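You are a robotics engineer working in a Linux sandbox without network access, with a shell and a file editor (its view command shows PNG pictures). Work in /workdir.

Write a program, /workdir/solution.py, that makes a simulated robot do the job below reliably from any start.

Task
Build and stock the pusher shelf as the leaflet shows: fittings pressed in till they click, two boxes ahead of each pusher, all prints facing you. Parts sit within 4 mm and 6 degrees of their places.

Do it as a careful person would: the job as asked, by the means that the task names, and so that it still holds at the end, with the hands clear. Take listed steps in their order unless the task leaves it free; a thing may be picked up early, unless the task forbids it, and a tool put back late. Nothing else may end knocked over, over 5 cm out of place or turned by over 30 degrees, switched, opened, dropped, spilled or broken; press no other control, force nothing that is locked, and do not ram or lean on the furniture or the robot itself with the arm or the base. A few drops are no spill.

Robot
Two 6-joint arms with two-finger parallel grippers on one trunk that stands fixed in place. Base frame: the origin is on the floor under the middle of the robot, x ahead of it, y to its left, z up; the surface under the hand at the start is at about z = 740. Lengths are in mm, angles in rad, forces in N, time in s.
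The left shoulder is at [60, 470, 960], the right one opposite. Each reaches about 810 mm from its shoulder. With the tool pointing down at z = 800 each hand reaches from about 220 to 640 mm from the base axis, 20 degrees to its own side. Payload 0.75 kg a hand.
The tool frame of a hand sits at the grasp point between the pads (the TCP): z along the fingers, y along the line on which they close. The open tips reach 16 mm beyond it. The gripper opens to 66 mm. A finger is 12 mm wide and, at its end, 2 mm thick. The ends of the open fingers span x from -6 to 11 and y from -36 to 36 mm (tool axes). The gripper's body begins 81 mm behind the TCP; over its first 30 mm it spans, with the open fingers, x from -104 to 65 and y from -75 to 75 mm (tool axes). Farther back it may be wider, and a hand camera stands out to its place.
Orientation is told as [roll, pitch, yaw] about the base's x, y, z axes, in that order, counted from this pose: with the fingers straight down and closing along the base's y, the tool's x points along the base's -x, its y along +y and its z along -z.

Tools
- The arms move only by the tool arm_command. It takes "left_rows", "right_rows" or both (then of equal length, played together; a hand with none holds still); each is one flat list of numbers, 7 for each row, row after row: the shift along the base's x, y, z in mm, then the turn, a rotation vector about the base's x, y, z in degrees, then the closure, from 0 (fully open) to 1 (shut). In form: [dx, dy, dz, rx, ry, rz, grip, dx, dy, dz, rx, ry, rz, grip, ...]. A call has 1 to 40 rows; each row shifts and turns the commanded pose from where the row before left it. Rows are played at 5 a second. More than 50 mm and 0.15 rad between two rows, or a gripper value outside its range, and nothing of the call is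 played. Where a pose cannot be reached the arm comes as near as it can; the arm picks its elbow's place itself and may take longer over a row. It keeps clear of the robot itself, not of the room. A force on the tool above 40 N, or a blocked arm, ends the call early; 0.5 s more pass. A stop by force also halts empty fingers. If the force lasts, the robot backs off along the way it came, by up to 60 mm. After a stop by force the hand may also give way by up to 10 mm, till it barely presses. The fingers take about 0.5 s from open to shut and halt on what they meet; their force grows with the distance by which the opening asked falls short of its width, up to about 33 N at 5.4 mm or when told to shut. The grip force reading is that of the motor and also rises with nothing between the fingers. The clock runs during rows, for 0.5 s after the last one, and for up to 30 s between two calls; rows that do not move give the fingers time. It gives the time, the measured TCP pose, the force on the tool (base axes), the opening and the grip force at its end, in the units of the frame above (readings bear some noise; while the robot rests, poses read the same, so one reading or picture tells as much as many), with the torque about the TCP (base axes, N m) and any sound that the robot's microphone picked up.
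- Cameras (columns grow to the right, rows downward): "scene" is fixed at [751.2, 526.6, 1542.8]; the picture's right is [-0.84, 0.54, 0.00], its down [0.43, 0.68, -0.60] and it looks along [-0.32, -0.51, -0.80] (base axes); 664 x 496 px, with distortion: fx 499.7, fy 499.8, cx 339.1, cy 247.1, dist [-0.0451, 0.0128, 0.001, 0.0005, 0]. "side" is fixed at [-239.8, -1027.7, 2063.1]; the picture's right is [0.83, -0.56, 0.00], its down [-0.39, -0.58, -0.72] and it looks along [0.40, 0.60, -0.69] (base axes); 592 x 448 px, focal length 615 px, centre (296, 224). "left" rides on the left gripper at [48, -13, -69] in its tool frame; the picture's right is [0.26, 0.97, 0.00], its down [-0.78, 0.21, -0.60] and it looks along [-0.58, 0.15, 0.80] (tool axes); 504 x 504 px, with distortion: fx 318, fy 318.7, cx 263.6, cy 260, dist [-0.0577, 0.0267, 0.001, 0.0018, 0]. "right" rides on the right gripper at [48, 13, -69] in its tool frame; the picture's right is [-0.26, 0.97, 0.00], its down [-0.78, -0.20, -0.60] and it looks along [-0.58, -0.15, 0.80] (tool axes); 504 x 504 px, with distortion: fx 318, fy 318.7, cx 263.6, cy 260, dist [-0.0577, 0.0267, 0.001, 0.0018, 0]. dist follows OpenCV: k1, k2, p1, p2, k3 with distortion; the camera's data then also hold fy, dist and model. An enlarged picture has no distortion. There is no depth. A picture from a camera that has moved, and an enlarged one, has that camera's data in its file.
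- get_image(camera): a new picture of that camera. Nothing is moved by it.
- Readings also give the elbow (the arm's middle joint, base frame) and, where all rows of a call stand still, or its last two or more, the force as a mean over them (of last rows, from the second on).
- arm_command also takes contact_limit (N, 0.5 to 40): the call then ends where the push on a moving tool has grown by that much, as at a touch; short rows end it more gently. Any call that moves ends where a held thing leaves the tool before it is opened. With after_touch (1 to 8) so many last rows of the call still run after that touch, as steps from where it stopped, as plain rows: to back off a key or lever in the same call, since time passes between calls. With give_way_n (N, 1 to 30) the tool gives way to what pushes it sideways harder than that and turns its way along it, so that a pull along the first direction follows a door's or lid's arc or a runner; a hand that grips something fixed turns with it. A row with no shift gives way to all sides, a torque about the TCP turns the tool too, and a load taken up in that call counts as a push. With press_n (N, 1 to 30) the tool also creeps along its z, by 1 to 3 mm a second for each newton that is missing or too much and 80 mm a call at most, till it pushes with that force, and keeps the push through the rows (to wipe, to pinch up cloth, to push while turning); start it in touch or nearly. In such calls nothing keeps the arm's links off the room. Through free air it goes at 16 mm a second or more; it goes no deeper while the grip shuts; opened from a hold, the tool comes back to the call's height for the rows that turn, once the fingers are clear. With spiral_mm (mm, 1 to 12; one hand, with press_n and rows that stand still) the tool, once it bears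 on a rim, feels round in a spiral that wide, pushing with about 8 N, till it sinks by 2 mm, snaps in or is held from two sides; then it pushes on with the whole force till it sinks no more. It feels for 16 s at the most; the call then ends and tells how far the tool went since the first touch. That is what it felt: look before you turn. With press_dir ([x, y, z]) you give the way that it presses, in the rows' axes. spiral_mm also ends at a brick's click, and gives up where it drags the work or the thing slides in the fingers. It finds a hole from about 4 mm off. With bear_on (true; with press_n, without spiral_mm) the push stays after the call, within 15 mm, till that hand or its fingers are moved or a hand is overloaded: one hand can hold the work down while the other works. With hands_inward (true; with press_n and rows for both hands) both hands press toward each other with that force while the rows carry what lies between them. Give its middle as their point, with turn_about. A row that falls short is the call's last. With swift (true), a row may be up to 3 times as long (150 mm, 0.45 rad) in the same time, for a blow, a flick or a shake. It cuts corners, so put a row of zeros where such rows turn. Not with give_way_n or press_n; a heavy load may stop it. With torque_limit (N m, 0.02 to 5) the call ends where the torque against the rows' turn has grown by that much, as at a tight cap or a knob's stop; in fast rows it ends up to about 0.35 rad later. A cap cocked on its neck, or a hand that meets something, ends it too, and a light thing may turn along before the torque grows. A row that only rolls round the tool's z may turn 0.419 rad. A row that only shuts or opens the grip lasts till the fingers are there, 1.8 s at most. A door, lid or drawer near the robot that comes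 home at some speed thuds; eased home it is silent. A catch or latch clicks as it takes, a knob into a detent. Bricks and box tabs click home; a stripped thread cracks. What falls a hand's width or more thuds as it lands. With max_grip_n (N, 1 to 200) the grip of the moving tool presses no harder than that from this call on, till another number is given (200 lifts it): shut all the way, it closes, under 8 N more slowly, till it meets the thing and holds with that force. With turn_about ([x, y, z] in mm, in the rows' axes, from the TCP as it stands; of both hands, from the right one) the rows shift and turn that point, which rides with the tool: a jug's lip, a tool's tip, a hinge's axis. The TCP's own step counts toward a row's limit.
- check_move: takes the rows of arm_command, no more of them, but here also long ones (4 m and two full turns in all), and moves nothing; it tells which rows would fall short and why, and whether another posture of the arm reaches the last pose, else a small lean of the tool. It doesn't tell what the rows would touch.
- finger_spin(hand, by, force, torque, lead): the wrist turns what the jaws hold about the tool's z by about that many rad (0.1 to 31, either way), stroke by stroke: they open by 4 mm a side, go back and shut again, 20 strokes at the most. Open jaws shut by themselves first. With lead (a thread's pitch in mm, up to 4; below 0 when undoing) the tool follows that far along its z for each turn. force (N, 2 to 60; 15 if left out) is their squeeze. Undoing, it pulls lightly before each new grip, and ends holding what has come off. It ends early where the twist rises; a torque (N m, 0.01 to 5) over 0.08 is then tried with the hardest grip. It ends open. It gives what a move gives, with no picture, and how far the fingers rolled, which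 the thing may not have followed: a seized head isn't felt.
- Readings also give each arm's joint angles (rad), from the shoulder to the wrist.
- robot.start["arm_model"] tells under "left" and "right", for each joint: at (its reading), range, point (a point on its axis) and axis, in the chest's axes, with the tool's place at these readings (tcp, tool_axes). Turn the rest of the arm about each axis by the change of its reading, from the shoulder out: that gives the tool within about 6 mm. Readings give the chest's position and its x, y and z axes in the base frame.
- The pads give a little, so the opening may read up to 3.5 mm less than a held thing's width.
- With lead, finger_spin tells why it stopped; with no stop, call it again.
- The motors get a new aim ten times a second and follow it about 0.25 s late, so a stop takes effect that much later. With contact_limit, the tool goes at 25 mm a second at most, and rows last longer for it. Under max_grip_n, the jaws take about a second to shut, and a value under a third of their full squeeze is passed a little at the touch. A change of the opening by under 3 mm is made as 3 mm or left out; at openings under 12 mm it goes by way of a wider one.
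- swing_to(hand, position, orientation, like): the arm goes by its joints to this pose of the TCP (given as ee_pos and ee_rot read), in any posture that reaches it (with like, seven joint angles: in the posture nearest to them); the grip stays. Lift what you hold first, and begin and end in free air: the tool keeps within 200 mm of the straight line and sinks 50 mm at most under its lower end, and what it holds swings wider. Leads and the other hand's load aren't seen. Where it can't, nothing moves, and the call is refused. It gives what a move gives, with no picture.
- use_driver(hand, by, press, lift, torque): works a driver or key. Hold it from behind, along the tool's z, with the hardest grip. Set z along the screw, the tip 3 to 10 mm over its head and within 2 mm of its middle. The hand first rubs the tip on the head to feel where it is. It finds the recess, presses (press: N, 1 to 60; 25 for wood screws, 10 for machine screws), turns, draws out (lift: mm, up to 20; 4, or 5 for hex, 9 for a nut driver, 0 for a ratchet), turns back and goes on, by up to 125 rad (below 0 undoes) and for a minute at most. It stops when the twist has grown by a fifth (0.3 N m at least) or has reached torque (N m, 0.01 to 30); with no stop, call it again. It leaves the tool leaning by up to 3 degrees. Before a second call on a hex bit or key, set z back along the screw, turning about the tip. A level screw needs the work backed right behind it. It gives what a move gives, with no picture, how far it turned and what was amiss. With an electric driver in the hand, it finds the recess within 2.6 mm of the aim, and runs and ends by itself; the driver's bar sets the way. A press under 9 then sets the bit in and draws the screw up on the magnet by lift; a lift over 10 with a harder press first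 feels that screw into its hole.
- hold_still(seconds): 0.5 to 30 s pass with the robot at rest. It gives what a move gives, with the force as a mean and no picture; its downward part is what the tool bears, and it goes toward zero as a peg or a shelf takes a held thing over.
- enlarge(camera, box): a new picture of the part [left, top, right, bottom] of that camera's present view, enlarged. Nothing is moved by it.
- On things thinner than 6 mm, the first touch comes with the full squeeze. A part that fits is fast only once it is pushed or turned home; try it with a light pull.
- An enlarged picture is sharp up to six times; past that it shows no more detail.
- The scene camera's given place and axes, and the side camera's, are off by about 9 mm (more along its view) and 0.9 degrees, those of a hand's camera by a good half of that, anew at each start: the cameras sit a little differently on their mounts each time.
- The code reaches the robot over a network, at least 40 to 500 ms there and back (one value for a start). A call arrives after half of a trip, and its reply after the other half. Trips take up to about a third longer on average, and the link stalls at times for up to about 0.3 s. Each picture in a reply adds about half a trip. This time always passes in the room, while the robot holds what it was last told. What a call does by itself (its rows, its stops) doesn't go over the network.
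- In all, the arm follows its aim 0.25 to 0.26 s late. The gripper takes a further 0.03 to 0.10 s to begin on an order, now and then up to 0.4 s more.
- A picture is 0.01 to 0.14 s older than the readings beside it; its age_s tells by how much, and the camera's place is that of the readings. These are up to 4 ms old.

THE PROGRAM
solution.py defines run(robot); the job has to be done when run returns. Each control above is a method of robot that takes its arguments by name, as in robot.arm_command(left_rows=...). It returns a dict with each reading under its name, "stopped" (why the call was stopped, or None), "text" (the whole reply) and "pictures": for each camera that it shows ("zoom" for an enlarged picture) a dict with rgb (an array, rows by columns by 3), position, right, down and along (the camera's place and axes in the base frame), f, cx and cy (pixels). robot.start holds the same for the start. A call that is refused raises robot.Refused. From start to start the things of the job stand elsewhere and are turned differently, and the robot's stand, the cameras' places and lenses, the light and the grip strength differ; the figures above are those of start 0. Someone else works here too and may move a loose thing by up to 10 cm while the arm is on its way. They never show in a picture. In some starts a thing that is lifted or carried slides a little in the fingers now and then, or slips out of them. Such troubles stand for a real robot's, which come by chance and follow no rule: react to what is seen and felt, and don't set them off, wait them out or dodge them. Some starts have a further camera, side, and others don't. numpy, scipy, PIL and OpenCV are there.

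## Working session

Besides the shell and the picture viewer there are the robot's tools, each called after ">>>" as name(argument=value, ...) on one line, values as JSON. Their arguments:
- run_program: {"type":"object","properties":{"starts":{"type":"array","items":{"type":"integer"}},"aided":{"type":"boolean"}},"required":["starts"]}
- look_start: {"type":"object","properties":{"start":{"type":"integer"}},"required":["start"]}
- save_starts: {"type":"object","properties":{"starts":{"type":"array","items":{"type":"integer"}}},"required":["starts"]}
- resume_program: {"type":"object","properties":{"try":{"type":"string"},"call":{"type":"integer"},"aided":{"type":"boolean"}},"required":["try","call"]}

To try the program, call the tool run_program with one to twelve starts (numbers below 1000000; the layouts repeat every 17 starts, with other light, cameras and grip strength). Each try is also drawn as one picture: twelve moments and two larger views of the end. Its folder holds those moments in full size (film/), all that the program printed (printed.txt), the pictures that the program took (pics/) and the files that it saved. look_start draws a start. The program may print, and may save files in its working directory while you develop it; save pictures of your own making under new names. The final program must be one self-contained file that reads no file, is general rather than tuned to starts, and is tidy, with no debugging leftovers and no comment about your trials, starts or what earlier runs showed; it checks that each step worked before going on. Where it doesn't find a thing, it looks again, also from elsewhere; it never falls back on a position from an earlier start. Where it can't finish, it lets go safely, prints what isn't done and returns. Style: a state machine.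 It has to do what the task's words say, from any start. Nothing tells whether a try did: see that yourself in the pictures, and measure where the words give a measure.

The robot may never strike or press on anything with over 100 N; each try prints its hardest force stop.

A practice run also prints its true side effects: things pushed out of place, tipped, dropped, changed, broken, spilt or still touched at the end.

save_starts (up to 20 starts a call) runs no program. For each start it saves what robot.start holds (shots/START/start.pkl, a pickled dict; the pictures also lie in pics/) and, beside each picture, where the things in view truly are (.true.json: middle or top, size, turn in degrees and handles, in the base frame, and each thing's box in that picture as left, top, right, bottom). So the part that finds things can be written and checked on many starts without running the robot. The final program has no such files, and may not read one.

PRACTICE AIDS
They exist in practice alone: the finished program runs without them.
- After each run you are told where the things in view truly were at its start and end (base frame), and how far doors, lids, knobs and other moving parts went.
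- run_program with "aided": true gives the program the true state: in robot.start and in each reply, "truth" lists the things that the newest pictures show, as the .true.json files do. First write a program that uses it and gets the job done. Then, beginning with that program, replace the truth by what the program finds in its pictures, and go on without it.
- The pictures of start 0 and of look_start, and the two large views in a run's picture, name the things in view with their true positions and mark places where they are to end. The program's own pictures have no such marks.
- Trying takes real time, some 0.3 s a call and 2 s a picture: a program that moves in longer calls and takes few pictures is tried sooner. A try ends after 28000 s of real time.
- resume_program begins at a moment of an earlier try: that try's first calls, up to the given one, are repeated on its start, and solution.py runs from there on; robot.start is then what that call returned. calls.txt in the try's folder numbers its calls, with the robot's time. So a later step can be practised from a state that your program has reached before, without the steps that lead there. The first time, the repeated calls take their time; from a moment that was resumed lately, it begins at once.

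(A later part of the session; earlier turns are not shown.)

```bash
cd /workdir; cat src/e_plan*
```

```text
# ---------------------------------------------------------------------------------------------- planning

BUILDER, HELPER = "right", "left"
OTHER = {"left": "right", "right": "left"}
HOME = {side: solve_joints(side, shift(330, 400 * SIGN[side], 1040) @ TOOL_DOWN) for side in SIGN}
FACING_ROBOT = -90 * DEG
UNFIT = -1000.0

Leg = namedtuple("Leg", "side grip target")
Plan = namedtuple("Plan", "score thing step legs")


def levelled(tools):
    """Tool poses rolled about the fingertips until these are nearly at one height, and kept above the table."""
    roll = np.arctan(tools[..., Z, Y] / np.minimum(tools[..., Z, Z], -1e-6))
    tips = tools @ shift(*TIP) @ turn(X, np.clip(roll, -3.5 * DEG, 3.5 * DEG) - roll)
    lowest = tips[..., Z, 3] - 4.8 * abs(tips[..., Z, X]) - 25 * abs(tips[..., Z, Y])
    return shift(z=np.maximum(TABLE - 1 - lowest, 0)) @ tips @ shift(*-TIP)


def one_grip(family, index):
    return family._replace(pose=family.pose[index], merit=family.merit[index])


class World:
    """Where everything is, and what the arms can do among it."""

    def __init__(self, arms):
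        self.arms = arms
        self.deck = self.stand = None
        self.things = []
        self.bounds = np.array([[200.0, -520.0], [850.0, 580.0]])
        self.random = np.random.default_rng(0)
        self.setbacks = 0

    @property
    def holders(self):
        return {arm.load.thing: arm for arm in self.arms.values() if arm.load}

    @property
    def built(self):
        return [thing for thing in self.things if thing.base and thing.base is self.deck]

    @property
    def loose(self):
        """The parts that are still to be built in and that no hand holds."""
        wanted = {step.kind for step in STEPS}
        return [thing for thing in self.things if thing.kind in wanted and thing not in (*self.built, *self.holders)]

    def local_pose(self, thing):
        """A thing's pose in the frame of what carries it: a tool, a base or the table."""
        return self.holders[thing].load.pose if thing in self.holders else thing.seat if thing.base else thing.pose

    def likely_pose(self, thing):
        """The same before a new look: fingers and slots hold a thing straight, whatever the last look told."""
        if thing in self.holders:
            return squared(self.holders[thing].load.pose, self.holders[thing].load.grip)
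        return IN_STAND[thing.kind] if thing.base and thing.base is self.stand else self.local_pose(thing)

    def set_local_poses(self, poses):
        """Sets such poses, and moves held and seated things along with what carries them."""
        for thing, pose in poses.items():
            thing.pose = pose
        for thing, arm in self.holders.items():
            arm.load = arm.load._replace(pose=poses.get(thing, arm.load.pose))
            thing.pose = arm.tool @ arm.load.pose
        for thing in self.things:
            if thing.base:
                thing.put_on(thing.base, poses.get(thing, thing.seat))

    def on_deck(self, thing):
        return invert(self.deck.pose) @ thing.pose

    def expect_in_stand(self, kinds):
        for kind in kinds:
            self.things.append(Thing(kind, None))
            self.things[-1].put_on(self.stand, IN_STAND[kind])

    def has_room_for(self, thing):
        """Whether a thing could be where it seems to be: not inside another one, nor behind the leaflet's foot."""
        boards = [other for other in self.things if other.kind == "leaflet"]
        places = [apply(invert(board.pose), thing.middle) for board in boards]
        return (thing.hull.gap(join([other.hull for other in self.things if other not in boards]), 5) > -3
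                and not any(abs(x) < 210 and y > -5 for x, y, _ in places))

    def obstacles(self, *left_out):
        """The things, what may stand beyond them to either side, and the plate that the arms stand on."""
        (_, right), (_, left) = self.bounds
        beyond = blocks(BLACK, (200, 1000, right - 400, right - 45, TABLE, TABLE + 90),
                        (200, 1000, left + 45, left + 400, TABLE, TABLE + 40))
        return join([thing.hull for thing in self.things if thing not in (*left_out, *self.holders)]) + beyond + ROBOT_PLATE

    def gangways(self, steps):
        """The room over and before the deck that the parts of these steps take up on their way in."""
        return join([SHAPES[step.kind].hull.at(self.deck.pose @ way_in(step)[0]) for step in steps])

    # -- single poses and ways between them

    def rate(self, side, ways, opening, obstacles, touched=None):
        """How good each way (a row of tool poses) is: the room around the hand, in the joints, and little lean.

        After repeated setbacks chance has a say, so that the same way is not tried over and over.
        """
        joints = solve_joints(side, ways)
        room = joint_room(joints).min(1)
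        scores = np.full(len(ways), UNFIT)
        fit_ones = np.flatnonzero((room > 0) & (ways[:, :, Z, Z].max(1) < -0.6))
        body = arm_blocks(side, joints[fit_ones], opening)
        gap = body.gap(obstacles, 8).min(1, initial=8)
        clear = (gap > 0.5) & (HAND.at(ways[fit_ones]).gap(TABLE_TOP + self.deck.hull, 6).min(1, initial=6) > 5)
        if touched:
            clear &= body.gap(touched, 2).min(1, initial=2) > 1
        lean = np.arccos(-ways[fit_ones, -1, Z, Z].clip(-1, 1))
        scores[fit_ones] = np.where(clear, 4 * np.sqrt(abs(gap)) + 20 * np.minimum(room[fit_ones], 0.3) - 7 * lean, UNFIT)
        return scores + self.random.normal(0, 0.7 * np.clip(self.setbacks - 1, 0, 3), len(scores))

    def route(self, arm, goal):
        """Joint angles that lead the arm clear of everything to its goal, or None."""
        side, start = arm.side, arm.joints
        obstacles = self.obstacles() + TABLE_TOP + self.arms[OTHER[side]].blocks().grown(20)
        ends = np.array([start, goal])
        tools, end_gaps = tool_pose(side, ends), arm.blocks(ends).gap(obstacles, 25)

        def is_clear(first, last, care):
            joints = np.linspace(first, last, int(abs(last - first).max() / 0.03) + 2)
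            away = norm(apply(tool_pose(side, joints), TIP)[:, None] - apply(tools, TIP))
            needed = np.minimum(18 * care, (end_gaps - 3 + 0.25 * care * away).min(1))
            return (arm.blocks(joints).gap(obstacles, 20) >= needed).all()

        def exits(end, tool, care):
            options = solve_joints(side, np.array([raised(side, tool @ shift(z=-back), height) for back, height
                                                   in ((0, 40), (0, 90), (0, 150), (80, 0), (80, 70))]))
            return [end] + [joints for joints in options if joint_room(joints) > -0.1 and is_clear(end, joints, care)]

        for care in (1, 0.45):
            pairs = list(itertools.product(*(exits(end, tool, care) for end, tool in zip(ends, tools))))
            ways = [[start, first, *via, last, goal] for first, last in pairs
                    for via in ([], [HOME[side]], [(HOME[side] + (first + last) / 2) / 2])]
            for way in sorted(ways, key=lambda way: norm(np.diff(way, axis=0) * [3, 3, 3, 1, 1, 0.5]).sum()):
                if all(is_clear(first, last, care) for first, last in zip(way[1:-2], way[2:-1])):
                    return [last for first, last in zip(way, way[1:]) if abs(last - first).max() > 1e-4] or [goal]
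        return None

    def viewpoint(self, arm, target, azimuth, elevation, distance, roll=0.0, points=None, face=DOWN, also=NOTHING):
        """Joint angles from which the hand's camera sees the target about as asked: these points, and a face not edge on."""
        tried = np.array(list(itertools.product((0, -15, 15, -30, 30, -50, 50), (0, -10, 10, -20, 20), (0, -50, 50, 110), (0, -35, 35))))
        azimuths, elevations, distances, rolls = (tried + (azimuth, elevation, distance, roll)).T
        cameras = (shift(*target) @ turn(Z, azimuths * DEG) @ turn(Y, elevations * DEG) @ shift(x=-distances)
                   @ turn(X, rolls * DEG) @ turn(Y, -18 * DEG) @ make_pose([[0, 0, 1], [1, 0, 0], [0, 1, 0]], (0, 0, 0)))
        joints = solve_joints(arm.side, cameras @ invert(arm.mount))
        costs = norm(tried * [1, 1.3, 0.25, 0.6]) + 400 * np.maximum(0.35 - abs(unit(cameras[:, :3, 3] - target) @ face), 0)
        obstacles = self.obstacles() + TABLE_TOP + also.grown(15)
        best, least = None, np.inf
        for k in (k for k in np.argsort(costs) if joint_room(joints[k]) > 0.08):
            if costs[k] >= least:
                break
            if arm.blocks(joints[k]).gap(obstacles, 31) > 30:
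                hidden = 0
                if points is not None:
                    rays = points - cameras[k, :3, 3]
                    scene = join([thing.parts for thing in self.things]) + also
                    hidden = (scene.trace(cameras[k, :3, 3], unit(rays))[0] < norm(rays) - 3).mean()
                if costs[k] + 120 * hidden < least and (also is NOTHING or self.route(arm, joints[k])):
                    best, least = joints[k], costs[k] + 120 * hidden
        return best

    def touch(self, side, thing, point, slide=(0, 0, 0)):
        """The best grip, with its merit, for the shut fingertips to press on a point of a thing and slide it."""
        place = apply(thing.pose, point)
        toward = np.arctan2(*(place - SHOULDER[side])[1::-1])
        way, lean, spin = np.array(list(itertools.product((0, -30, 30), range(0, 51, 5), range(0, 360, 20)))).T * DEG
        tips = turn(Z, toward + way) @ turn(Y, -lean) @ turn(Z, spin) @ TOOL_DOWN
        tools = shift(*place) @ tips @ shift(4.8 * np.clip(tips[:, Z, X] / 0.1, -1, 1)) @ shift(*-TIP)
        under = thing.shape.hull.at(shift(z=-4) @ thing.pose)
        scores = self.rate(side, np.stack([shift(z=30) @ tools, tools], 1), 0, self.obstacles(thing, self.deck), under)
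        scores += np.minimum(self.rate(side, shift(*slide) @ tools[:, None], 0, self.obstacles(thing, self.deck)), 0)
        thinnest = thing.shape.hull.halves[-1, :2].argmin()
        across = abs(tools[:, :3, Y] @ thing.pose[:3, thinnest])
        if thing.kind == "track":
            scores += 8 * across
        elif thing.shape.hull.halves[-1, thinnest] < 3 and thing.pose[Z, Z] > 0.9:
            scores += UNFIT * (across > 0.45)
        scores -= 8 * lean + 0.5 * abs(solve_joints(side, tools)[:, 5] - self.arms[side].joints[5])
        return Grip(invert(thing.pose) @ tools[scores.argmax()], 0, 0, scores.max())

    # -- grips

    def pick_scores(self, side, thing, pose, wanted=None):
        """For each family of grips, how well each (wanted) one takes the thing at this pose.

        Where it lies on the deck or the stand, the fingertips may come down on these as on the table.
        """
        floors = [self.deck, self.stand] * Thing(thing.kind, pose).is_propped * (not thing.base)
        scores, obstacles = [], self.obstacles(thing, *floors) + join([floor.hull for floor in floors]).at(shift(z=-6))
        for k, family in enumerate(GRIPS[thing.kind]):
            tools = pose @ family.pose
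            slant = abs(tools[:, Z, Y])
            chosen = (slant < 0.55) & (tools[:, Z, Z] < -0.6) & (True if wanted is None else wanted[k] > UNFIT / 2)
            ways = shift(z=np.array([50, 22, 0])) @ levelled(tools[chosen])[:, None]
            scores.append(np.full(len(tools), UNFIT))
            scores[k][chosen] = ((family.merit - 30 * np.maximum(slant - 0.15, 0))[chosen]
                                 + self.rate(side, ways, family.opening, obstacles, thing.shape.hull.at(pose)))
        return scores

    def best_pick(self, thing, pose, sides=SIGN):
        return max(scores.max() for side in sides for scores in self.pick_scores(side, thing, pose))

    def seat_scores(self, thing, step, flip):
        """For each family of grips, how well each one brings the thing to its seat."""
        poses = self.deck.pose @ way_in(step) @ turn(Z, flip)
        yielding = [other for other in self.built if (step.kind, other.kind) == ("fence", "track")
                    or step.kind == "strip" or step.kind in BOX_LOOKS and abs(other.seat - step.seat)[X, 3] < 5]
        obstacles = self.obstacles(thing, self.deck, *yielding)
        scores = [np.full(len(family.pose), UNFIT) for family in GRIPS[thing.kind]]
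        for k, family in enumerate(GRIPS[thing.kind][:2 if thing.kind == "track" else 1]):
            scores[k] = family.merit + self.rate(BUILDER, poses @ family.pose[:, None], family.width + 7, obstacles)
        return scores

    @staticmethod
    def best_grip(thing, *score_lists):
        sums = [sum(scores) for scores in zip(*score_lists)]
        k = int(np.argmax([scores.max() for scores in sums]))
        return sums[k].max(), one_grip(GRIPS[thing.kind][k], sums[k].argmax())

    @staticmethod
    def good_grips(thing, scores, count):
        ranked = sorted(((score, k, i) for k, family in enumerate(scores) for i, score in enumerate(family)
                         if score > UNFIT / 2), reverse=True)
        return [(score, one_grip(GRIPS[thing.kind][k], i)) for score, k, i in ranked[:count]]

    # -- whole transfers

    def spots(self, thing, up, obstacles, sides):
        """Free places within these arms' reach where the thing could lie with a given side up, the best first."""
        places = self.random.uniform(*self.bounds, (12000, 2))
        reaches = np.array([norm(places - SHOULDER[side][:2]) for side in sides])
        yaws = self.random.integers(0, 4, len(places)) * np.pi / 2 + self.random.choice([0, 0, 0, -0.3, 0.3, 0.75], len(places))
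        poses = on_table(*places.T, yaws) @ max(thing.shape.rests, key=lambda rest: rest[Z, :3] @ up)
        corners = np.array([apply(poses, corner)[:, :2] for corner in thing.shape.hull.corners().reshape(-1, 3)])
        inside = ((corners >= self.bounds[0]) & (corners <= self.bounds[1])).all((0, 2)) & (reaches.max(0) < 700)
        gaps = thing.shape.hull.at(poses[inside]).gap(obstacles + self.gangways(STEPS), 30)
        brink = np.maximum(self.bounds[0, X] + 30 - corners[..., X].min(0), 0)
        costs = (np.maximum(reaches, 540).sum(0) + 0.1 * norm(places - thing.pose[:2, 3]) + 1.5 * brink)[inside] - 3 * gaps
        return poses[inside][[k for k in np.argsort(costs)[:1500] if gaps[k] > 11]]

    def plan_by_table(self, thing, seats=None, keep_out=NOTHING):
        """Puts the thing down where the builder can take it for its seat; without seats, just out of the way."""
        best = Plan(UNFIT, thing, None, [])
        for side in SIGN:
            picks = self.pick_scores(side, thing, thing.pose)
            if max(map(np.max, picks)) < UNFIT / 2:
                continue
            tested = 0
            for pose in self.spots(thing, thing.pose[Z, :3], self.obstacles(thing) + keep_out, (side, BUILDER if seats else side))[:400]:
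                score, grip = self.best_grip(thing, picks, self.pick_scores(side, thing, pose, picks))
                if seats and score > best.score:
                    score = min(score, max(self.best_grip(thing, seat, self.pick_scores(BUILDER, thing, pose, seat))[0] for seat in seats))
< truncated lines 260-275 >
...           if scores.max(initial=UNFIT) > UNFIT / 2:
                return Plan(scores.max(), thing, None, [Leg(arm.side, grip, poses[scores.argmax()])])
        raise Trouble(f"there is no place to put the {thing.kind} down")

    def plan_drag(self, thing):
        """Draws a flat thing with a fingertip to where a hand can take it."""
        best = Plan(UNFIT, thing, None, [])
        middle = thing.shape.hull.poses[-1, :3, 3] + thing.shape.hull.halves[-1] * np.round(thing.pose[Z, :3])
        for side, bearing, length in itertools.product(SIGN, np.arange(0, 360, 20) * DEG, (50, 90, 130, 170, 220, 280)):
            slide = length * np.array([np.cos(bearing), np.sin(bearing), 0])
            poses = between(thing.pose, shift(*slide) @ thing.pose, 8)
            gaps = thing.shape.hull.at(poses).gap(self.obstacles(thing), 25)
            score = self.best_pick(thing, poses[-1], [side]) + 0.3 * gaps[2:].min() - length / 40
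            if score > best.score and gaps.min() > min(8, gaps[0] - 1):
                grip = self.touch(side, thing, middle, slide)
                if grip.merit > UNFIT / 2:
                    best = Plan(score, thing, None, [Leg(side, grip, poses)])
        return best

    def meeting(self, thing, grips):
        """The best pose in the air for the thing to pass between hands with these grips, and its score."""
        left, right = (grips[side].pose[:3, Z] for side in ("left", "right"))
        down, across = unit(left + right), unit(right - left)
        upright = make_pose([np.cross(across, -down), across, -down], (0, 0, 0))
        middle = np.mean([apply(grip.pose, TIP) for grip in grips.values()], 0)
        x, y, yaw, pitch, roll = np.array(list(itertools.product(
            (380, 470), (-40, 40), (-0.7, -0.35, 0, 0.35, 0.7), (0, -0.35, -0.7), (-0.4, 0, 0.4)))).T
        poses = shift(x, y, TABLE + 190) @ turn(Z, yaw) @ turn(Y, pitch) @ turn(X, roll) @ upright @ shift(*-middle)
        joints = {side: solve_joints(side, (poses @ grip.pose)[:, None] @ shift(z=np.array([0, -70]))) for side, grip in grips.items()}
        room = np.minimum(*(joint_room(way).min(1) for way in joints.values()))
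        for k in (k for k in np.argsort(-room)[:6] if room[k] > 0.05):
            bodies = [arm_blocks(side, joints[side][k, 0], grips[side].opening) for side in SIGN]
            if (bodies[0].gap(bodies[1], 8) > 7
                    and (bodies[0] + bodies[1] + thing.shape.hull.at(poses[k])).gap(self.obstacles(thing), 26) > 25):
                return 20 * min(room[k], 0.3), poses[k]
        return UNFIT, None

    def handovers(self, thing, giver, held, taken):
        """Ways to pass the thing from one of the held grips to one of the taken ones: score, both grips, pose."""
        pairs = []
        for (first, give), (second, take) in itertools.product(held, taken):
            if -0.5 < give.pose[:3, Z] @ take.pose[:3, Z] < 0.62 and norm(apply(give.pose, TIP) - apply(take.pose, TIP)) > 25:
                pairs.append((first + second, give, take))
        found = []
        for score, give, take in sorted(pairs, key=lambda pair: -pair[0])[:400]:
            hands = [(fingers(grip.opening) + HAND).at(grip.pose) for grip in (give, take)]
            gap = hands[0].gap(hands[1], 25)
            if gap > 10:
                room, pose = self.meeting(thing, {giver: give, OTHER[giver]: take})
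                if pose is not None:
                    found.append((score + room + 0.3 * gap - 13.5, give, take, pose))
                if len(found) > 12:
                    break
        return found

    def plan_by_hand(self, thing, step, picks, seat, flip):
        """Passes the thing from the helper to the builder; if need be from the builder to the helper first."""
        target = step.seat @ turn(Z, flip)
        finals = self.good_grips(thing, seat, 40)
        plans = [Plan(score, thing, step, [Leg(HELPER, give, pose), Leg(BUILDER, take, target)]) for score, give, take, pose
                 in self.handovers(thing, HELPER, self.good_grips(thing, picks[HELPER], 80), finals)]
        if not plans and max(map(np.max, picks[BUILDER])) > UNFIT / 2:
            every = self.good_grips(thing, [family.merit + self.random.uniform(8, 14, len(family.merit))
                                            for family in GRIPS[thing.kind]], 400)
            for score, middle, take, second in self.handovers(thing, HELPER, every, finals[:10]):
                plans += [Plan(min(score, other) - 5, thing, step,
                               [Leg(BUILDER, give, first), Leg(HELPER, middle, second), Leg(BUILDER, take, target)])
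                          for other, give, _, first in self.handovers(thing, BUILDER, self.good_grips(thing, picks[BUILDER], 40), [(12, middle)])]
        return max(plans, key=lambda plan: plan.score, default=Plan(UNFIT, thing, step, []))

    def plan_part(self, steps, things, direct_only=False):
        """The best plan to bring one of the things toward the seat of one of the steps."""
        flips = (0, np.pi) if things[0].kind in REVERSIBLE else (0,)
        seats = [(step, flip, self.seat_scores(things[0], step, flip)) for step in steps for flip in flips]
        seats = [entry for entry in seats if max(map(np.max, entry[2])) > UNFIT / 2]
        picks = {thing: {side: self.pick_scores(side, thing, thing.pose) for side in SIGN} for thing in things}
        plans = [Plan(UNFIT, None, None, [])]
        for thing, (step, flip, seat) in itertools.product(things, seats):
            score, grip = self.best_grip(thing, picks[thing][BUILDER], seat)
            plans.append(Plan(score, thing, step, [Leg(BUILDER, grip, step.seat @ turn(Z, flip))]))
        for thing in sorted(things, key=lambda thing: -max(map(np.max, picks[thing][HELPER] + picks[thing][BUILDER]))):
            if direct_only or not seats or max(plan.score for plan in plans) > 14:
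                break
            first = [entry for entry in seats if entry[0] is seats[0][0]]
            if thing.pose[Z, Z] > 0.9 and thing.kind not in IN_STAND:
                plan = self.plan_by_table(thing, [seat for _, _, seat in first])
                plans.append(plan._replace(score=plan.score - 4 - 10 * thing.moves))
            if max(plan.score for plan in plans) < 14:
                for step, flip, seat in first:
                    plan = self.plan_by_hand(thing, step, picks[thing], seat, flip)
                    plans.append(plan._replace(score=plan.score - 8))
        if seats and not direct_only and max(plan.score for plan in plans) < UNFIT / 2:
            plans += [self.plan_drag(thing) for thing in things if thing.hull.corners()[..., Z].max() < TABLE + 20]
        best = max(plans, key=lambda plan: plan.score)
        return best if best.score > UNFIT / 2 else None

    # -- the deck's place

    @staticmethod
    def stretch(deck_poses):
        """How far the builder has to reach for the far side of the deck; a lean of the tool helps only straight ahead."""
        way = apply(deck_poses, (DIVIDER_X[0], -10, 0))[..., :2] - SHOULDER[BUILDER][:2]
        return np.maximum(norm(way), norm(way - (90, 0)) + 59)

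    def deck_is_placed(self, strictly=False):
        """Whether it faces the robot within reach; once the building is under way, more is let pass."""
        stretch, askew, gap = (655, 4 * DEG, 8) if strictly or len(self.built) < 4 else (680, 12 * DEG, -5)
        return (self.stretch(self.deck.pose) < stretch and abs(wrap(yaw_of(self.deck.pose) - FACING_ROBOT)) < askew
                and self.deck.hull.gap(self.stand.hull, 20) > gap)

    def deck_way(self):
        """Poses that slide and turn the deck to a place within reach; for each, the things in its way."""
        (x, y), yaw = self.deck.pose[:2, 3], yaw_of(self.deck.pose)
        angle = wrap(FACING_ROBOT - yaw)
        hull = self.deck.shape.hull
        fixed = join([thing.hull for thing in self.things if thing.kind in ("stand", "leaflet")])
        loose = [thing for thing in self.loose if not thing.base]
        efforts = np.array([600 if self.best_pick(thing, thing.pose) < UNFIT / 2 else 50 if thing.kind == "track" else 110 for thing in loose])
        grid = np.array(list(itertools.product(np.arange(380, 660, 12.0), np.arange(-240, 140, 15.0))))
        goals = on_table(*grid.T, FACING_ROBOT)
        ends = grid[(self.stretch(goals) < 642) & (hull.at(goals).gap(fixed, 25) > 22)]
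        pivots = np.array([[x, y]])
        if abs(angle) > 12 * DEG:
            turning = hull.at(on_table(grid[:, :1], grid[:, 1:], yaw + np.linspace(0, angle, 9))).gap(fixed, 30).min(1)
            pivots = np.concatenate([pivots, grid[turning > min(12, turning.max() - 2)]])

        def way(pivot, end):
            marks = np.array([(x, y, yaw), (*pivot, yaw), (*pivot, yaw + angle), (*end, yaw + angle)])
            marks = marks[[0, 3]] if len(pivots) == 1 else marks
            return on_table(*np.concatenate([marks[:1]] + [np.linspace(a, b, int(norm((b - a) * [1, 1, 145]) / 12) + 2)[1:]
                                                            for a, b in zip(marks, marks[1:])]).T)

        def length(pivot, end):
            return norm(pivot - (x, y)) + norm(end - pivot) + 0.8 * max(self.stretch(on_table(*end, FACING_ROBOT)), 600)

        options = [(pivot, end) for pivot in pivots for end in sorted(ends, key=lambda end: length(pivot, end))[:60 // len(pivots) + 2]]
        best, least = None, np.inf
        for pivot, end in sorted(options, key=lambda option: length(*option))[:300]:
            poses = way(pivot, end)
            swept = hull.at(poses)
            gaps = swept.gap(fixed, 8)
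            if length(pivot, end) < least and gaps.min() >= min(7, gaps[0] - 1):
                gaps = np.array([swept.gap(thing.hull, 14) for thing in loose])
                blocked = gaps < np.minimum(13, gaps[:, :1] - 1)
                cost = length(pivot, end) + efforts @ blocked.any(1)
                if cost < least:
                    best, least = (poses, [[loose[i] for i in np.flatnonzero(column)] for column in blocked.T]), cost
        if best is None:
            raise Trouble("there is no room to bring the deck within reach")
        return best

    def plan_stroke(self, poses):
        """The hand and grip that take the deck farthest along these poses, and the poses that they manage.

        Only upright fingers can turn the deck: leaning ones ride up out of its shallow pockets.
        """
        riders = join([thing.shape.hull.at(thing.seat) for thing in self.built])
        obstacles, plans = self.obstacles(self.deck, *self.built), []
        for side, family in itertools.product(SIGN, GRIPS["deck"]):
            usable = np.flatnonzero((fingers(family.opening) + HAND).at(family.pose).gap(riders, 3) > 2)
            ways = poses @ family.pose[usable, None]
            counts = np.cumprod(joint_room(solve_joints(side, ways)) > 0.05, 1).sum(1)
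            marks = np.linspace(0, np.maximum(counts - 1, 0), 7, axis=1).astype(int)
            ways, ends = ways[np.arange(len(ways))[:, None], marks], poses[marks[:, -1]]
            levers, travel = apply(ways[:, 0], TIP)[:, :2] - poses[0, :2, 3], unit(ends[:, :2, 3] - poses[0, :2, 3])
            turning = np.minimum(abs(wrap(yaw_of(ends) - yaw_of(poses[0]))) / 0.4, 1)
            leans = np.arccos(-family.pose[usable, Z, Z].clip(-1, 1))
            askew = (abs(levers[:, X] * travel[:, Y] - levers[:, Y] * travel[:, X])
                     + turning * (0.4 * norm(levers) + 320 * np.maximum(leans - 15 * DEG, 0)))
            scores = 0.5 * self.rate(side, np.concatenate([shift(z=40) @ ways[:, :1], ways], 1), family.opening, obstacles)
            scores += 14 * counts / len(poses) + family.merit[usable] - askew / 8 + UNFIT * (counts < min(4, len(poses)))
            scores += self.random.normal(0, 0.3 * min(self.deck.moves, 5), len(scores))
            plans += [Plan(scores[k], self.deck, None, [Leg(side, one_grip(family, usable[k]), poses[:counts[k]])])
                      for k in np.flatnonzero(scores > UNFIT / 4)]
        return max(plans, key=lambda plan: plan.score, default=None)

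    def plan_clearing(self, things, keep_out=NOTHING):
        """Takes one of the things out of a zone, or else takes away what hems it in or fills its only place."""
        for thing in things:
            plan = self.plan_by_table(thing, keep_out=keep_out)
            if plan.score > UNFIT / 2:
                return plan
        for thing, bar in itertools.product(things, self.loose):
            if bar is not thing and bar.moves < 2 and not bar.base and (bar.kind in BOX_LOOKS or bar.hull.gap(thing.hull, 60) < 60):
                without = copy.copy(self)
                without.things = [other for other in self.things if other is not bar]
                wish = without.plan_by_table(thing, keep_out=keep_out)
                if wish.score > UNFIT / 2:
                    places = [thing.shape.hull.at(pose).grown(15) for pose in (thing.pose, wish.legs[0].target)]
                    plan = self.plan_by_table(bar, keep_out=keep_out + join(places))
                    if plan.score > UNFIT / 2:
                        return plan
        return None

    def plan_tidying(self, steps):
        """Takes the topmost part that lies on others or stands in the way in: to its seat if it is due, or else aside."""
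        gangways = self.gangways(steps) if self.deck_is_placed() else NOTHING
        untidy = [thing for thing in self.loose if thing.is_propped or not thing.base and thing.hull.gap(gangways, 6) < 5]
        for thing in sorted(untidy, key=lambda thing: -thing.middle[Z]):
            due = thing.kind == steps[0].kind and self.deck_is_placed()
            plan = due and self.plan_part(steps, [thing]) or self.plan_clearing([thing])
            if plan:
                return plan
        return None

    def plan_deck(self, track_steps):
        """What to do next to get the deck to its place: slide it, or clear its way."""
        poses, blockers = self.deck_way()
        free = next((k for k, things in enumerate(blockers) if things), len(poses))
        if free == len(poses):
            return self.plan_stroke(poses)
        in_the_way = list(dict.fromkeys(thing for things in blockers for thing in things))
        tracks = [thing for thing in in_the_way if thing.kind == "track"]
        squared = abs(wrap(yaw_of(poses[0]) - FACING_ROBOT)) < 6 * DEG
        seating = self.plan_part(track_steps, tracks, direct_only=True) if tracks and squared else None
        if seating and seating.score > 25:
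            return seating
        swept = join([self.deck.shape.hull.at(pose).grown(4) for pose in (*poses[::2], poses[-1])])
        return (self.plan_clearing(in_the_way, swept) or free > 4 and self.plan_stroke(poses[:free - 1])
                or seating or tracks and self.plan_part(track_steps, tracks))
```

```bash
cd /workdir; sed -n 1,310p src/g_job.py
```

```text
# --------------------------------------------------------------------------------------------------- job

# How the helper best looks at a part that goes in: azimuth, elevation and distance.
OUTLOOKS = {"fence": (-62, 36, 300), "strip": (-55, 28, 300), "flag": (-50, 28, 330)}
# How high over its seat a fitting may be let go, and how hard a part is pressed in the fingers and under them.
ENTERED = {"track": 4.7, "divider": 3.3, "fence": 6, "strip": 8, "flag": 5}
PRESS_HELD = {"track": 8, "divider": 26, "fence": 29, "strip": 12, "flag": 26}
PRESS_FREE = {**dict.fromkeys(CLICKING, 32), "strip": 12, **dict.fromkeys(BOX_LOOKS, 9)}


class Job:
    """The state machine.  Each state is a method that does one step, checks it and gives the next state."""

    TROUBLES = 25

    def __init__(self, robot):
        self.link = Link(robot)
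        self.arms = {side: Arm(self.link, side) for side in SIGN}
        self.world = World(self.arms)
        self.eyes = Eyes(self.link, self.world)
        self.builder, self.helper = self.arms[BUILDER], self.arms[HELPER]
        self.todo = list(STEPS)
        self.unread, self.lost = [], {}
        self.plan = self.focus = None
        self.troubles = self.retries = self.presses = 0

    def run(self, state=None):
        state = state or self.calibrate
        while state:
            try:
                state = state()
            except (Trouble, LookupError, ValueError) as trouble:
                print(f"Trouble: {trouble}")
                self.troubles += 1
                self.world.setbacks += 1
                state = self.recover if self.troubles < self.TROUBLES + 4 else self.report if state == self.give_up else self.give_up

    # -- moving about

    def move(self, arm, joints):
        """Takes an arm along a free route; the other arm makes room if it has nothing to hold."""
        other = self.arms[OTHER[arm.side]]
        crowded = arm.blocks(joints).gap(other.blocks(), 40) < 40
        route = None if crowded and not other.load else self.world.route(arm, joints)
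        if route is None and not other.load:
            self.send_home(other)
            route = self.world.route(arm, joints)
        if route is None:
            raise Trouble(f"the {arm.side} arm has no free way")
        arm.follow(route)

    def send_home(self, arm):
        if abs(arm.joints - HOME[arm.side]).max() > 0.1:
            route = self.world.route(arm, HOME[arm.side])
            if route is None:
                raise Trouble(f"the {arm.side} arm has no free way home")
            arm.follow(route)

    def hover(self, arm, tool, heights=(70, 95, 120, 150)):
        """Brings the tool to the least height above a pose at which all is clear, with the other arm out of the way."""
        other = self.arms[OTHER[arm.side]]
        if not other.load and arm.blocks(solve_joints(arm.side, tool)).gap(other.blocks(), 60) < 60:
            self.send_home(other)
        options = [solve_joints(arm.side, raised(arm.side, tool, height)) for height in heights]
        gaps = arm.blocks(np.array(options)).gap(self.world.obstacles(), 18)
        self.move(arm, options[gaps.argmax()])

    def tour(self, viewpoints, centre=(0, 0), sides=SIGN):
        """Views from each of these viewpoints, about a centre, that the free arms can take."""
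        views = []
        for arm in (self.arms[side] for side in sides if not self.arms[side].load):
            sign = SIGN[arm.side]
            arm.open_to(FULL_OPENING)
            for x, y, *angles in np.array(viewpoints) * [1, sign, sign, 1, 1, sign]:
                joints = self.world.viewpoint(arm, (centre[X] + x, centre[Y] + y, TABLE), *angles)
                if joints is not None:
                    self.move(arm, joints)
                    views.append(self.eyes.look(arm))
            self.send_home(arm)
        return views

    def missing(self, *kinds):
        """How many things of each kind are needed but not known."""
        needed = Counter(step.kind for step in self.todo if not kinds or step.kind in kinds)
        return needed - Counter(thing.kind for thing in self.world.things if thing not in self.world.built)

    def varied(self, viewpoints):
        """After a trouble, things are looked at from other places than before."""
        return np.array(viewpoints) + self.world.random.normal(0, (25, 25, 15, 5, 15, 10), np.shape(viewpoints)) * (self.troubles > 0)

    def note_prints(self, views, things):
        self.unread += [box for box in things if box.kind in BOX_LOOKS and read_prints(views, box, self.world.things) < 0.5]

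    # -- states: getting to know the table

    def calibrate(self):
        """Finds each camera's place on its hand."""
        for arm in self.arms.values():
            arm.offsets = arm.usual_offsets = np.zeros(6)
            arm.rise(max(1040 - arm.tool[Z, 3], 1))
        for arm in self.arms.values():
            arm.follow([HOME[arm.side]])
        for arm in self.arms.values():
            arm.follow([solve_joints(arm.side, shift(560, 220 * SIGN[arm.side], 1050) @ turn(Y, -45 * DEG) @ TOOL_DOWN)])
            widths = {}
            for opening in (40, 16):
                arm.open_to(opening)
                widths[self.eyes.look(arm)] = arm.width
            if share(calibrate_mount(arm, widths)) < 0.4:
                raise Trouble(f"the {arm.side} camera does not show the fingers clearly")
        return self.survey

    def survey(self):
        """Calibrates the joints on the deck, and finds everything on the table."""
        world, eyes = self.world, self.eyes
        world.things = []
        views = self.tour(self.varied(TABLE_VIEWS))
        sightings = sight_deck(views)
        if not sightings:
            raise Trouble("the deck is not to be seen")
        rough, _ = agreed(sightings)
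        closer = self.tour(self.varied(DECK_VIEWS), rough[:2, 3])
        views += closer
        world.deck = calibrate_on_deck(self.arms, *agreed({**sightings, **sight_deck(closer, rough)}))
        world.things = [world.deck]
        quality = eyes.recalibrate(views)
        for _ in range(3):
            if wanted := self.missing(*BOX_LOOKS) + Counter(stand=int(world.stand is None)):
                eyes.find(views, wanted, TABLE_REGION)
                quality = eyes.recalibrate(views)
                world.stand = next((thing for thing in world.things if thing.kind == "stand"), None)
        if world.stand is None or self.missing(*BOX_LOOKS).total() > 1 or quality < 0.6 - 0.04 * self.troubles:
            world.stand = None
            raise Trouble("the deck, the stand and the boxes are not all seen clearly")
        eyes.find_stand_parts(views)
        eyes.find(views, self.missing(), TABLE_REGION)
        corners = join([thing.hull for thing in world.things]).corners()[..., :2]
        world.bounds = np.array([corners.min((0, 1)) - [0, 15], corners.max((0, 1))])
        eyes.find_leaflet(views)
        self.note_prints(views, world.loose)
        return self.search if self.missing() else self.choose

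    def search(self):
        """Looks again: around the place where something went wrong, then all over the table.

        What is found nowhere may still be, hard to see, where it was, or in the stand: the hand will look closely.
        """
        world, views, known = self.world, [], list(self.world.things)
        if self.focus is not None:
            views = self.tour(self.varied(CLOSE_VIEWS), self.focus, sorted(SIGN, key=lambda side: norm(SHOULDER[side][:2] - self.focus))[:1])
            self.eyes.audit(views)
            self.eyes.find(views, self.missing(), self.focus + [[-230], [230]], toppled=True, propped=True)
        if self.missing() or self.focus is None:
            views += self.tour(self.varied(TABLE_VIEWS))
            self.eyes.audit(views)
            self.eyes.find(views, self.missing(), TABLE_REGION, toppled=True)
            for thing in known:
                if thing not in world.things and self.missing(thing.kind) and world.has_room_for(thing):
                    world.things.append(thing)
            world.expect_in_stand(self.missing(*IN_STAND))
        self.note_prints(views, [thing for thing in world.things if thing not in known])
        self.lost, self.focus = {**dict.fromkeys(self.missing(), self.focus), **self.lost}, None
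        return self.choose

    def read_box(self):
        """Looks squarely at both broad faces of a box whose front is in doubt."""
        box, views = self.plan.thing, []
        arm = self.arms[self.plan.legs[0].side]
        arm.open_to(FULL_OPENING)
        for normal in (box.pose[:3, Y], -box.pose[:3, Y]):
            points = box.middle + 16 * normal + np.outer((-20, 0, 20), box.pose[:3, Z])
            joints = self.world.viewpoint(arm, box.middle, np.arctan2(normal[Y], normal[X]) / DEG + 180, 55, 260, points=points)
            if joints is not None and normal[Z] > -0.5:
                self.move(arm, joints)
                views.append(self.eyes.look(arm))
                self.eyes.confirm(views[-1:], box)
        read_prints(views, box, self.world.things)
        self.unread.remove(box)
        return self.choose

    # -- states: bringing a part

    def choose(self):
        world, self.plan, self.retries = self.world, None, 0
        if not self.todo or self.troubles >= self.TROUBLES:
            return self.park
        steps = [step for step in self.todo if step.stage == self.todo[0].stage]
        things = [thing for thing in world.loose if thing.kind == steps[0].kind]
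        self.plan = world.plan_tidying(steps)
        if not self.plan and not things:
            self.focus = self.lost.get(steps[0].kind)
            raise Trouble(f"no {steps[0].kind} is known")
        if not self.plan and world.deck_is_placed():
            self.plan = world.plan_part(steps, things)
        if not self.plan and not world.deck_is_placed(strictly=True):
            self.plan = world.plan_deck([step for step in self.todo if step.kind == "track"])
        self.plan = self.plan or world.plan_clearing([thing for thing in things if thing.moves < 3 and not thing.base])
        if not self.plan:
            raise Trouble(f"there is no way to go on with the {steps[0].name}")
        return self.read_box if self.plan.thing in self.unread else self.reach

    def reach(self):
        """Brings the fingers to their grip on the thing, looking twice on the way down."""
        world, thing, (side, grip, _) = self.world, self.plan.thing, self.plan.legs[0]
        arm = self.arms[side]

        def goal(height=0.0):
            return shift(z=height) @ (levelled(thing.pose @ grip.pose) if grip.width else thing.pose @ grip.pose)

        arm.open_to(max(grip.opening, 45))
        self.hover(arm, goal())
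        expected = thing.middle
        self.eyes.confirm([self.eyes.look(arm)], thing, afresh=True)
        if norm(thing.middle - expected) > 12:
            raise Trouble(f"the {thing.kind} has been moved")
        arm.open_to(grip.opening)
        arm.go_straight(goal(22))
        if grip.width:
            self.eyes.confirm([self.eyes.look(arm)], thing)
        arm.home_in(goal(20), tolerance=1.5, tries=2)
        floors = TABLE_TOP + join([world.deck.hull, world.stand.hull] * thing.is_propped)
        touches = thing is world.deck or not grip.width or fingers(grip.opening).at(goal(-3)).gap(floors, 1) < 0
        arm.go_straight(goal(3 if touches else 0.5), 8.0)
        left = arm.home_in(goal(2.5 * touches), tolerance=1.2, height_weight=0.25 if touches else 0.7)
        if norm(left * [1, 1, 0.6 if touches else 1]) > 5:
            raise Trouble(f"the {side} hand does not get down to the {thing.kind}")
        if touches:
            arm.touch_down()
        return self.slide_deck if thing is world.deck else self.pick if grip.width else self.drag

    def pick(self):
        """Shuts the fingers, easing them upward if one catches on an edge below the thing, and lifts it."""
        side, grip, _ = self.plan.legs[0]
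        arm = self.arms[side]
        arm.open_to(0)
        for _ in range(4):
            if arm.width > grip.width + 2.5:
                arm.go_straight(shift(z=1) @ arm.tool, 4.0)
        arm.take(self.plan.thing, grip)
        arm.rise(45)
        return self.next_leg()

    def next_leg(self):
        return self.hand_over if len(self.plan.legs) > 1 else self.insert if self.plan.step else self.set_down

    def drag(self):
        """Draws a flat thing along the table under the fingertips."""
        thing, (side, _, poses) = self.plan.thing, self.plan.legs[0]
        arm = self.arms[side]
        arm.push(6)
        arm.haul(poses[-1] @ invert(poses[0]) @ arm.tool)
        arm.ease()
        arm.rise(70)
        thing.pose = poses[-1]
        self.forget(thing)
        self.plan = None
        return self.search

    def slide_deck(self):
        """Takes the deck's weight, and slides and turns it in short moves, making up for how far it trails."""
        world, deck, (side, grip, poses) = self.world, self.world.deck, self.plan.legs[0]
        arm, gripped = self.arms[side], apply(grip.pose, TIP)
        deck.moves += 1
        if deck.moves % 12 == 0:
            raise Trouble("the deck does not come to its place")
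        arm.open_to(0)
        floor = apply(arm.tool, TIP)[Z]
        arm.take_weight(4)
        for pose in (*poses[2:-1:2], *[poses[-1]] * 4):
            lead = yaw_of(invert(deck.pose) @ arm.tool @ invert(grip.pose))
            tips = apply(invert(deck.pose) @ arm.tool, TIP)
            if arm.width < grip.width - 4 or abs(lead) > 28 * DEG or norm(tips - gripped) > 20 or TABLE + tips[Z] > floor + 4.5:
                break
            if norm(difference(deck.pose, pose) * [1, 1, 0, 0, 0, 150]) > 6:
                before = arm.tool
                arm.go_straight(pose @ shift(*tips[:2], floor + 1.5) @ turn(Z, lead) @ shift(*-gripped - (0, 0, TABLE)) @ grip.pose, 10.0)
                world.set_local_poses({deck: flattened(arm.tool @ invert(before) @ deck.pose)})
                views = [self.eyes.look(arm)]
                found = self.eyes.measure(views, {**self.eyes.landmarks(views, deck), deck: BORNE}, (40, *FAR))[deck]
                world.set_local_poses({deck: flattened(deck.pose)})
                if found < FOUND:
                    break
        arm.ease()
        arm.open_to(grip.opening)
        arm.rise(75)
        self.eyes.confirm([self.eyes.look(arm)], deck, afresh=True)
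        return self.choose

    def hand_over(self):
        thing, (giving, taking, *rest) = self.plan.thing, self.plan.legs
        giver, taker = self.arms[giving.side], self.arms[taking.side]

        def goal(distance):
            return thing.pose @ taking.grip.pose @ shift(z=-distance)

        self.move(giver, solve_joints(giver.side, giving.target @ giving.grip.pose))
        taker.open_to(taking.grip.opening + 8)
        self.move(taker, solve_joints(taker.side, goal(65)))
        self.eyes.confirm([self.eyes.look(taker), self.eyes.look(giver)], thing, afresh=True)
        taker.go_straight(goal(28))
        self.eyes.confirm([self.eyes.look(taker), self.eyes.look(giver)], thing)
        taker.home_in(goal(22), tolerance=1.5, tries=2)
        taker.go_straight(goal(0), 10.0)
        taker.home_in(goal(0), tolerance=1.2, tries=2)
        taker.take(thing, taking.grip)
        self.plan = self.plan._replace(legs=[taking, *rest])
        giver.let_go(16)
        giver.go_straight(giver.tool @ shift(z=-giving.grip.opening - 25))
```

```bash
cd /workdir; sed -n 310,600p src/g_job.py
```

```text
        giver.go_straight(giver.tool @ shift(z=-giving.grip.opening - 25))
        return self.next_leg()

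    def set_down(self):
        """Puts the held thing on a free place, or back into the stand."""
        world, thing, (side, _, target) = self.world, self.plan.thing, self.plan.legs[0]
        arm = self.arms[side]
        slot = invert(world.stand.pose) @ target if thing.shape.hull.at(target).gap(world.stand.hull, 1) < 0 else None

        def goal(height):
            return shift(z=height) @ (target if slot is None else world.stand.pose @ slot) @ invert(arm.load.pose)

        self.hover(arm, goal(0), (40, 70, 100))
        if slot is not None:
            views = [self.eyes.look(arm)]
            self.eyes.measure(views, self.eyes.landmarks(views, world.stand), NEAR)
        arm.go_straight(goal(15))
        arm.home_in(goal(14), tolerance=2.5 if slot is None else 1.0)
        arm.go_straight(goal(-1), 6.0, free=False)
        if (arm.tool - goal(0))[Z, 3] > 5:
            arm.touch_down()
        if (arm.tool - goal(0))[Z, 3] > (12 if slot is None else 8) and self.retries < 5:
            raise Trouble(f"the {thing.kind} does not get down")
        arm.ease()
        arm.let_go(12)
        thing.pose, thing.moves = shift(*(thing.pose - target)[:2, 3]) @ target, thing.moves + 1
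        if slot is not None:
            thing.put_on(world.stand, slot)
        arm.rise(75)
        self.eyes.confirm([self.eyes.look(arm)], thing, afresh=True)
        return self.choose

    # -- states: building a part in

    def post(self, arm, thing, poses):
        """Puts an arm's camera where it sees, past the other arm, the foot of a thing that is about to take these poses."""
        world, other = self.world, self.arms[OTHER[arm.side]]
        corners = thing.shape.hull[:1].at(poses[-1]).corners()[0]
        points = corners[corners[:, Z].argsort()[:4]] + [0, 0, 14]
        tools = poses[[0, -1]] @ invert(thing.pose) @ other.tool
        bodies = join([arm_blocks(other.side, joints, other.width) for joints in solve_joints(other.side, tools)])
        arm.open_to(FULL_OPENING)
        outlook = OUTLOOKS.get(thing.kind, (-60, 35, 300)) if arm is self.helper else (35, 40, 290)
        outlook += world.random.uniform((-15, -3, -30), (15, 12, 30)) * (self.retries > 0)
        face = poses[-1, :3, thing.shape.hull.halves[-1].argmin()]
        joints = world.viewpoint(arm, points.mean(0), *outlook, points=points, face=face, also=bodies)
        if joints is None:
            raise Trouble(f"the place of the {thing.kind} cannot be watched")
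        self.move(arm, joints)

    def watch(self, thing):
        middle = (thing.middle + thing.pose[:3, 3]) / 2
        return [self.eyes.look(arm, None if arm.load else middle) for arm in (self.builder, self.helper)]

    def sight(self, thing):
        """Measures a thing against the deck with both cameras; gives its pose in the deck's frame."""
        self.eyes.confirm(self.watch(thing), self.world.deck, thing)
        return self.world.on_deck(thing)

    def line_up(self, thing, pose, tolerance):
        """Brings the held thing to a pose over the deck, by sight, till looking again changes little."""
        arm, world = self.builder, self.world

        def is_near(first, second):
            return abs(difference(first, second) * [1, 1, 0.5, 40, 40, 70]).max() < tolerance

        def approach():
            goal = world.deck.pose @ pose @ invert(arm.load.pose)
            gap = difference(arm.tool, goal)
            if norm(gap[:3]) > 6 or norm(gap[3:5]) > 1.2 * DEG:
                arm.go_straight(shift(z=1) @ goal, 12.0)
            arm.home_in(goal, arm.load.pose[:3, 3], 0.9 * tolerance, 6, 0.4)

        approach()
        for _ in range(3):
            expected, seen = world.on_deck(thing), self.sight(thing)
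            if not is_near(seen, pose):
                approach()
            if is_near(seen, pose) or is_near(seen, expected):
                break

    def insert(self):
        """Brings the part over its seat, where the helper watches it; the clear fence shows only lower down."""
        thing, arm, deck = self.plan.thing, self.builder, self.world.deck
        ways = deck.pose @ self.way_in()
        self.hover(arm, ways[0] @ invert(arm.load.pose), (0, 25, 50, 80))
        self.post(self.helper, thing, ways)
        self.eyes.confirm(self.watch(thing), deck, *[thing] * (thing.kind != "fence"), afresh=True)
        self.presses = 0
        return self.stock if thing.kind in BOX_LOOKS else self.fit_in

    def way_in(self):
        return way_in(self.plan.step) @ invert(self.plan.step.seat) @ self.plan.legs[0].target

    def fit_in(self):
        """Lowers a fitting into its pocket and presses it.

        If it stays on the rim, the hand feels for the way in, or lines it up anew, a little toward its lower end.
        """
        thing, step, target, arm, deck = self.plan.thing, self.plan.step, self.plan.legs[0].target, self.builder, self.world.deck
        _, low, home = self.way_in()
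        clicks, depth = self.link.clicks, (home - low)[:3, 3]
        half = thing.shape.length * thing.shape.hull.halves[0] * (thing.kind != "flag")
        for attempt in range(4):
            if attempt % 2 and thing.kind not in ("fence", "strip"):
                arm.feel_in(10)
            else:
                if attempt:
                    arm.rise(max((low - self.world.on_deck(thing))[Z, 3], 0) + 3)
                self.line_up(thing, low, 0.9)
                arm.go_straight(shift(*deck.pose[:3, :3] @ depth) @ arm.tool, 3.0, free=False)
            arm.press(PRESS_HELD[thing.kind], arm.load.pose[:3, 3])
            arm.ease()
            if self.link.clicks > clicks:
                self.release(target)
                return self.step_done
            seen = self.sight(thing)
            ends = apply(seen, [-half, half])
            heights = ends[:, Z] - step.seat[Z, 3]
            if (heights.mean() if thing.kind == "track" else heights.max()) < ENTERED[thing.kind] and norm((seen - target)[:2, 3]) < 4.5:
                self.release(between(seen, target, 2)[1])
                return self.press_home if thing.kind in CLICKING else self.check
            if np.ptp(heights) > 2:
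                low = shift(*1.5 * unit(ends[heights.argmin()] - ends[heights.argmax()])[:2]) @ low
        raise Trouble(f"the {step.name} does not go in")

    def release(self, seat):
        """Lets go of a fitting and draws back; the leaning strip is first nudged upright, so that it drops home."""
        thing, arm, deck = self.plan.thing, self.builder, self.world.deck
        arm.let_go(5)
        thing.put_on(deck, seat)
        if thing.kind == "strip":
            arm.go_straight(shift(*3 * deck.pose[:3, Y]) @ arm.tool, 4.0, free=False)
        arm.go_straight(arm.tool @ shift(z=-25), 10.0)
        arm.rise(40)

    def stock(self):
        """Pushes the pusher back with the box, and lowers the box behind the fence; if it lands on a divider, tries beside."""
        thing, arm, world = self.plan.thing, self.builder, self.world
        high, back, down = self.way_in()
        ahead = [box for box in world.built if box.kind == thing.kind]

        def reaches(pose):
            arm.go_straight(world.deck.pose @ pose @ invert(arm.load.pose), 6.0, free=False)
            return world.on_deck(thing)[Z, 3] < pose[Z, 3] + 6

        self.line_up(thing, high, 2.0)
        if world.on_deck(thing)[Z, 3] > high[Z, 3] + 8 or not reaches(back):
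            raise Trouble(f"the {self.plan.step.name} stands on something")
        for box in ahead:
            box.put_on(world.deck, shift(y=33) @ self.plan.step.seat)
        for aside in shift(x=np.array([0, 2.5, -2.5, 0])):
            self.line_up(thing, aside @ back, 1.5)
            if reaches(aside @ shift(z=-20) @ back) and reaches(aside @ down):
                arm.let_go(16)
                thing.put_on(world.deck, self.plan.step.seat)
                for box in ahead:
                    box.put_on(world.deck, shift(y=28) @ self.plan.step.seat)
                arm.rise(45)
                return self.press_home if ahead else self.check
            arm.rise(max(back[Z, 3] - world.on_deck(thing)[Z, 3], 1))
        raise Trouble(f"the {self.plan.step.name} does not go down")

    def press_home(self):
        """Presses a part down with the shut fingertips, on its higher side, and draws it toward its seat."""
        thing, target, arm, deck = self.plan.thing, self.plan.legs[0].target, self.builder, self.world.deck
        self.presses += 1
        top = 10 if thing.kind == "track" else thing.shape.hull.corners()[..., Z].max()
        halves = thing.shape.hull.halves[0, :2]
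        along, most = np.eye(3)[halves.argmax()], min(0.4 * halves.max(), 28)
        asides = (np.clip(400 * thing.seat[Z, :3] @ along, -most, most), 0, most, -most)
        grips = (self.world.touch(BUILDER, thing, aside * along + [0, 0, top]) for aside in asides)
        grip = next((grip for grip in grips if grip.merit > UNFIT / 2), None)
        if grip is None:
            raise Trouble(f"the {thing.kind} cannot be reached to press it")
        self.hover(arm, thing.pose @ grip.pose, (35, 60, 90))
        arm.open_to(0)
        arm.go_straight(shift(z=16) @ thing.pose @ grip.pose, 12.0)
        if norm(arm.home_in(shift(z=15) @ thing.pose @ grip.pose, tolerance=1.5, tries=3)[:2]) > 4:
            raise Trouble(f"the fingertips do not get over the {thing.kind}")
        clicks = self.link.clicks
        arm.go_straight(thing.pose @ grip.pose, 5.0, free=False)
        astray = (apply(deck.pose @ target @ grip.pose, TIP) - apply(thing.pose @ grip.pose, TIP))[:2]
        if norm(astray) > 3:
            arm.push(4)
            arm.haul(shift(*astray) @ arm.tool)
        arm.press(PRESS_FREE[thing.kind])
        arm.ease()
        arm.rise(60)
        thing.put_on(deck, between(thing.seat, target, 2)[1])
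        return self.step_done if self.link.clicks > clicks else self.check

    def check(self):
        """Looks at a part that was let go without a click: it is in its seat, is pressed again or is taken up anew."""
        thing, target = self.plan.thing, self.plan.legs[0].target
        for arm in (self.builder, self.helper):
            self.post(arm, thing, thing.pose[None])
        error = abs(difference(target, self.sight(thing)))
        off, askew = error[:2].max(), norm(error[3:]) / DEG - self.presses
        if thing.kind in BOX_LOOKS:
            is_home = off < 6 and error[Z] < 2 and askew < 3
        elif thing.kind in CLICKING:
            is_home = off < 3.8 and error[Z] < 0.7 and askew < 3 and self.presses > 1
        else:
            is_home = off < 3.8 and error[Z] < 2.5 and askew < 5.5
        if is_home:
            return self.step_done
        if off < 9 and askew < 20 and self.presses < 3:
            return self.press_home
        if self.retries < 2:
            self.retries += 1
            thing.put_on(self.world.deck, between(thing.seat, target, 2)[1])
            return self.check
        print(f"The {self.plan.step.name} is not in its seat.")
        self.troubles += 1
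        thing.base = None
        return self.choose

    def step_done(self):
        if self.plan.thing.kind in CLICKING:
            self.plan.thing.put_on(self.world.deck, self.plan.legs[0].target)
        self.todo.remove(self.plan.step)
        self.world.setbacks = 0
        print(f"The {self.plan.step.name} is in.")
        return self.choose

    # -- states: after a trouble, and at the end

    def forget(self, thing):
        """Strikes a part whose place is in doubt off the list; the search begins where it was last."""
        self.focus = self.lost[thing.kind] = thing.middle[:2]
        thing.moves += thing.base is self.world.stand
        if thing is not self.world.deck and (thing.base is not self.world.stand or thing.moves > 1):
            self.world.things.remove(thing)

    def recover(self):
        """Draws the hands back.  A held part is tried again, and then put down; one left at its seat is checked."""
        world = self.world
        for arm in self.arms.values():
            if not arm.holding:
                arm.let_go(10)
        for arm in sorted(self.arms.values(), key=lambda arm: arm.holding):
            near = join([thing.hull for thing in world.things if world.holders.get(thing) is not arm]) + TABLE_TOP
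            if arm.blocks().gap(near, 25) < 25:
                arm.back_off()
        if world.stand is None:
            return self.calibrate if self.troubles < 6 else self.report
        for thing, arm in world.holders.items():
            self.retries += 1
            if self.retries > 3 or self.troubles >= self.TROUBLES:
                self.plan = world.plan_put_down(arm)
            return self.review if self.retries == 2 else self.next_leg()
        if self.plan:
            thing, step = self.plan.thing, self.plan.step
            if step and len(self.plan.legs) == 1 and norm((world.on_deck(thing) - step.seat)[:3, 3]) < 40 and self.retries < 5:
                self.retries += 1
                thing.put_on(world.deck, between(world.on_deck(thing), self.plan.legs[0].target, 2)[1])
                return self.check
            self.forget(thing)
        self.plan = None
        return self.search if self.troubles < self.TROUBLES else self.park

    def review(self):
        """While one hand holds a part, the other looks whether the deck has been moved."""
        world, holder = self.world, self.arms[self.plan.legs[0].side]
        self.send_home(holder)
        self.eyes.audit(self.tour(self.varied(CLOSE_VIEWS), world.deck.pose[:2, 3]))
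        if self.plan.step and not world.deck_is_placed():
            self.plan = world.plan_put_down(holder)
        return self.next_leg()

    def give_up(self):
        """Lowers what is still held till it rests on something, and lets go."""
        for thing, arm in self.world.holders.items():
            arm.send([(0, 0, -10, 0, 0, 0)] * int((thing.hull.corners()[..., Z].min() - TABLE) / 10 + 2), contact_limit=6)
            arm.let_go(12)
            arm.back_off()
        return self.report

    def park(self):
        for arm in self.arms.values():
            self.send_home(arm)
        return self.report

    def report(self):
        print("Not done: " + ", ".join(step.name for step in self.todo) if self.todo else "The shelf is built and stocked.")
        return None


def run(robot):
    Job(robot).run()
```

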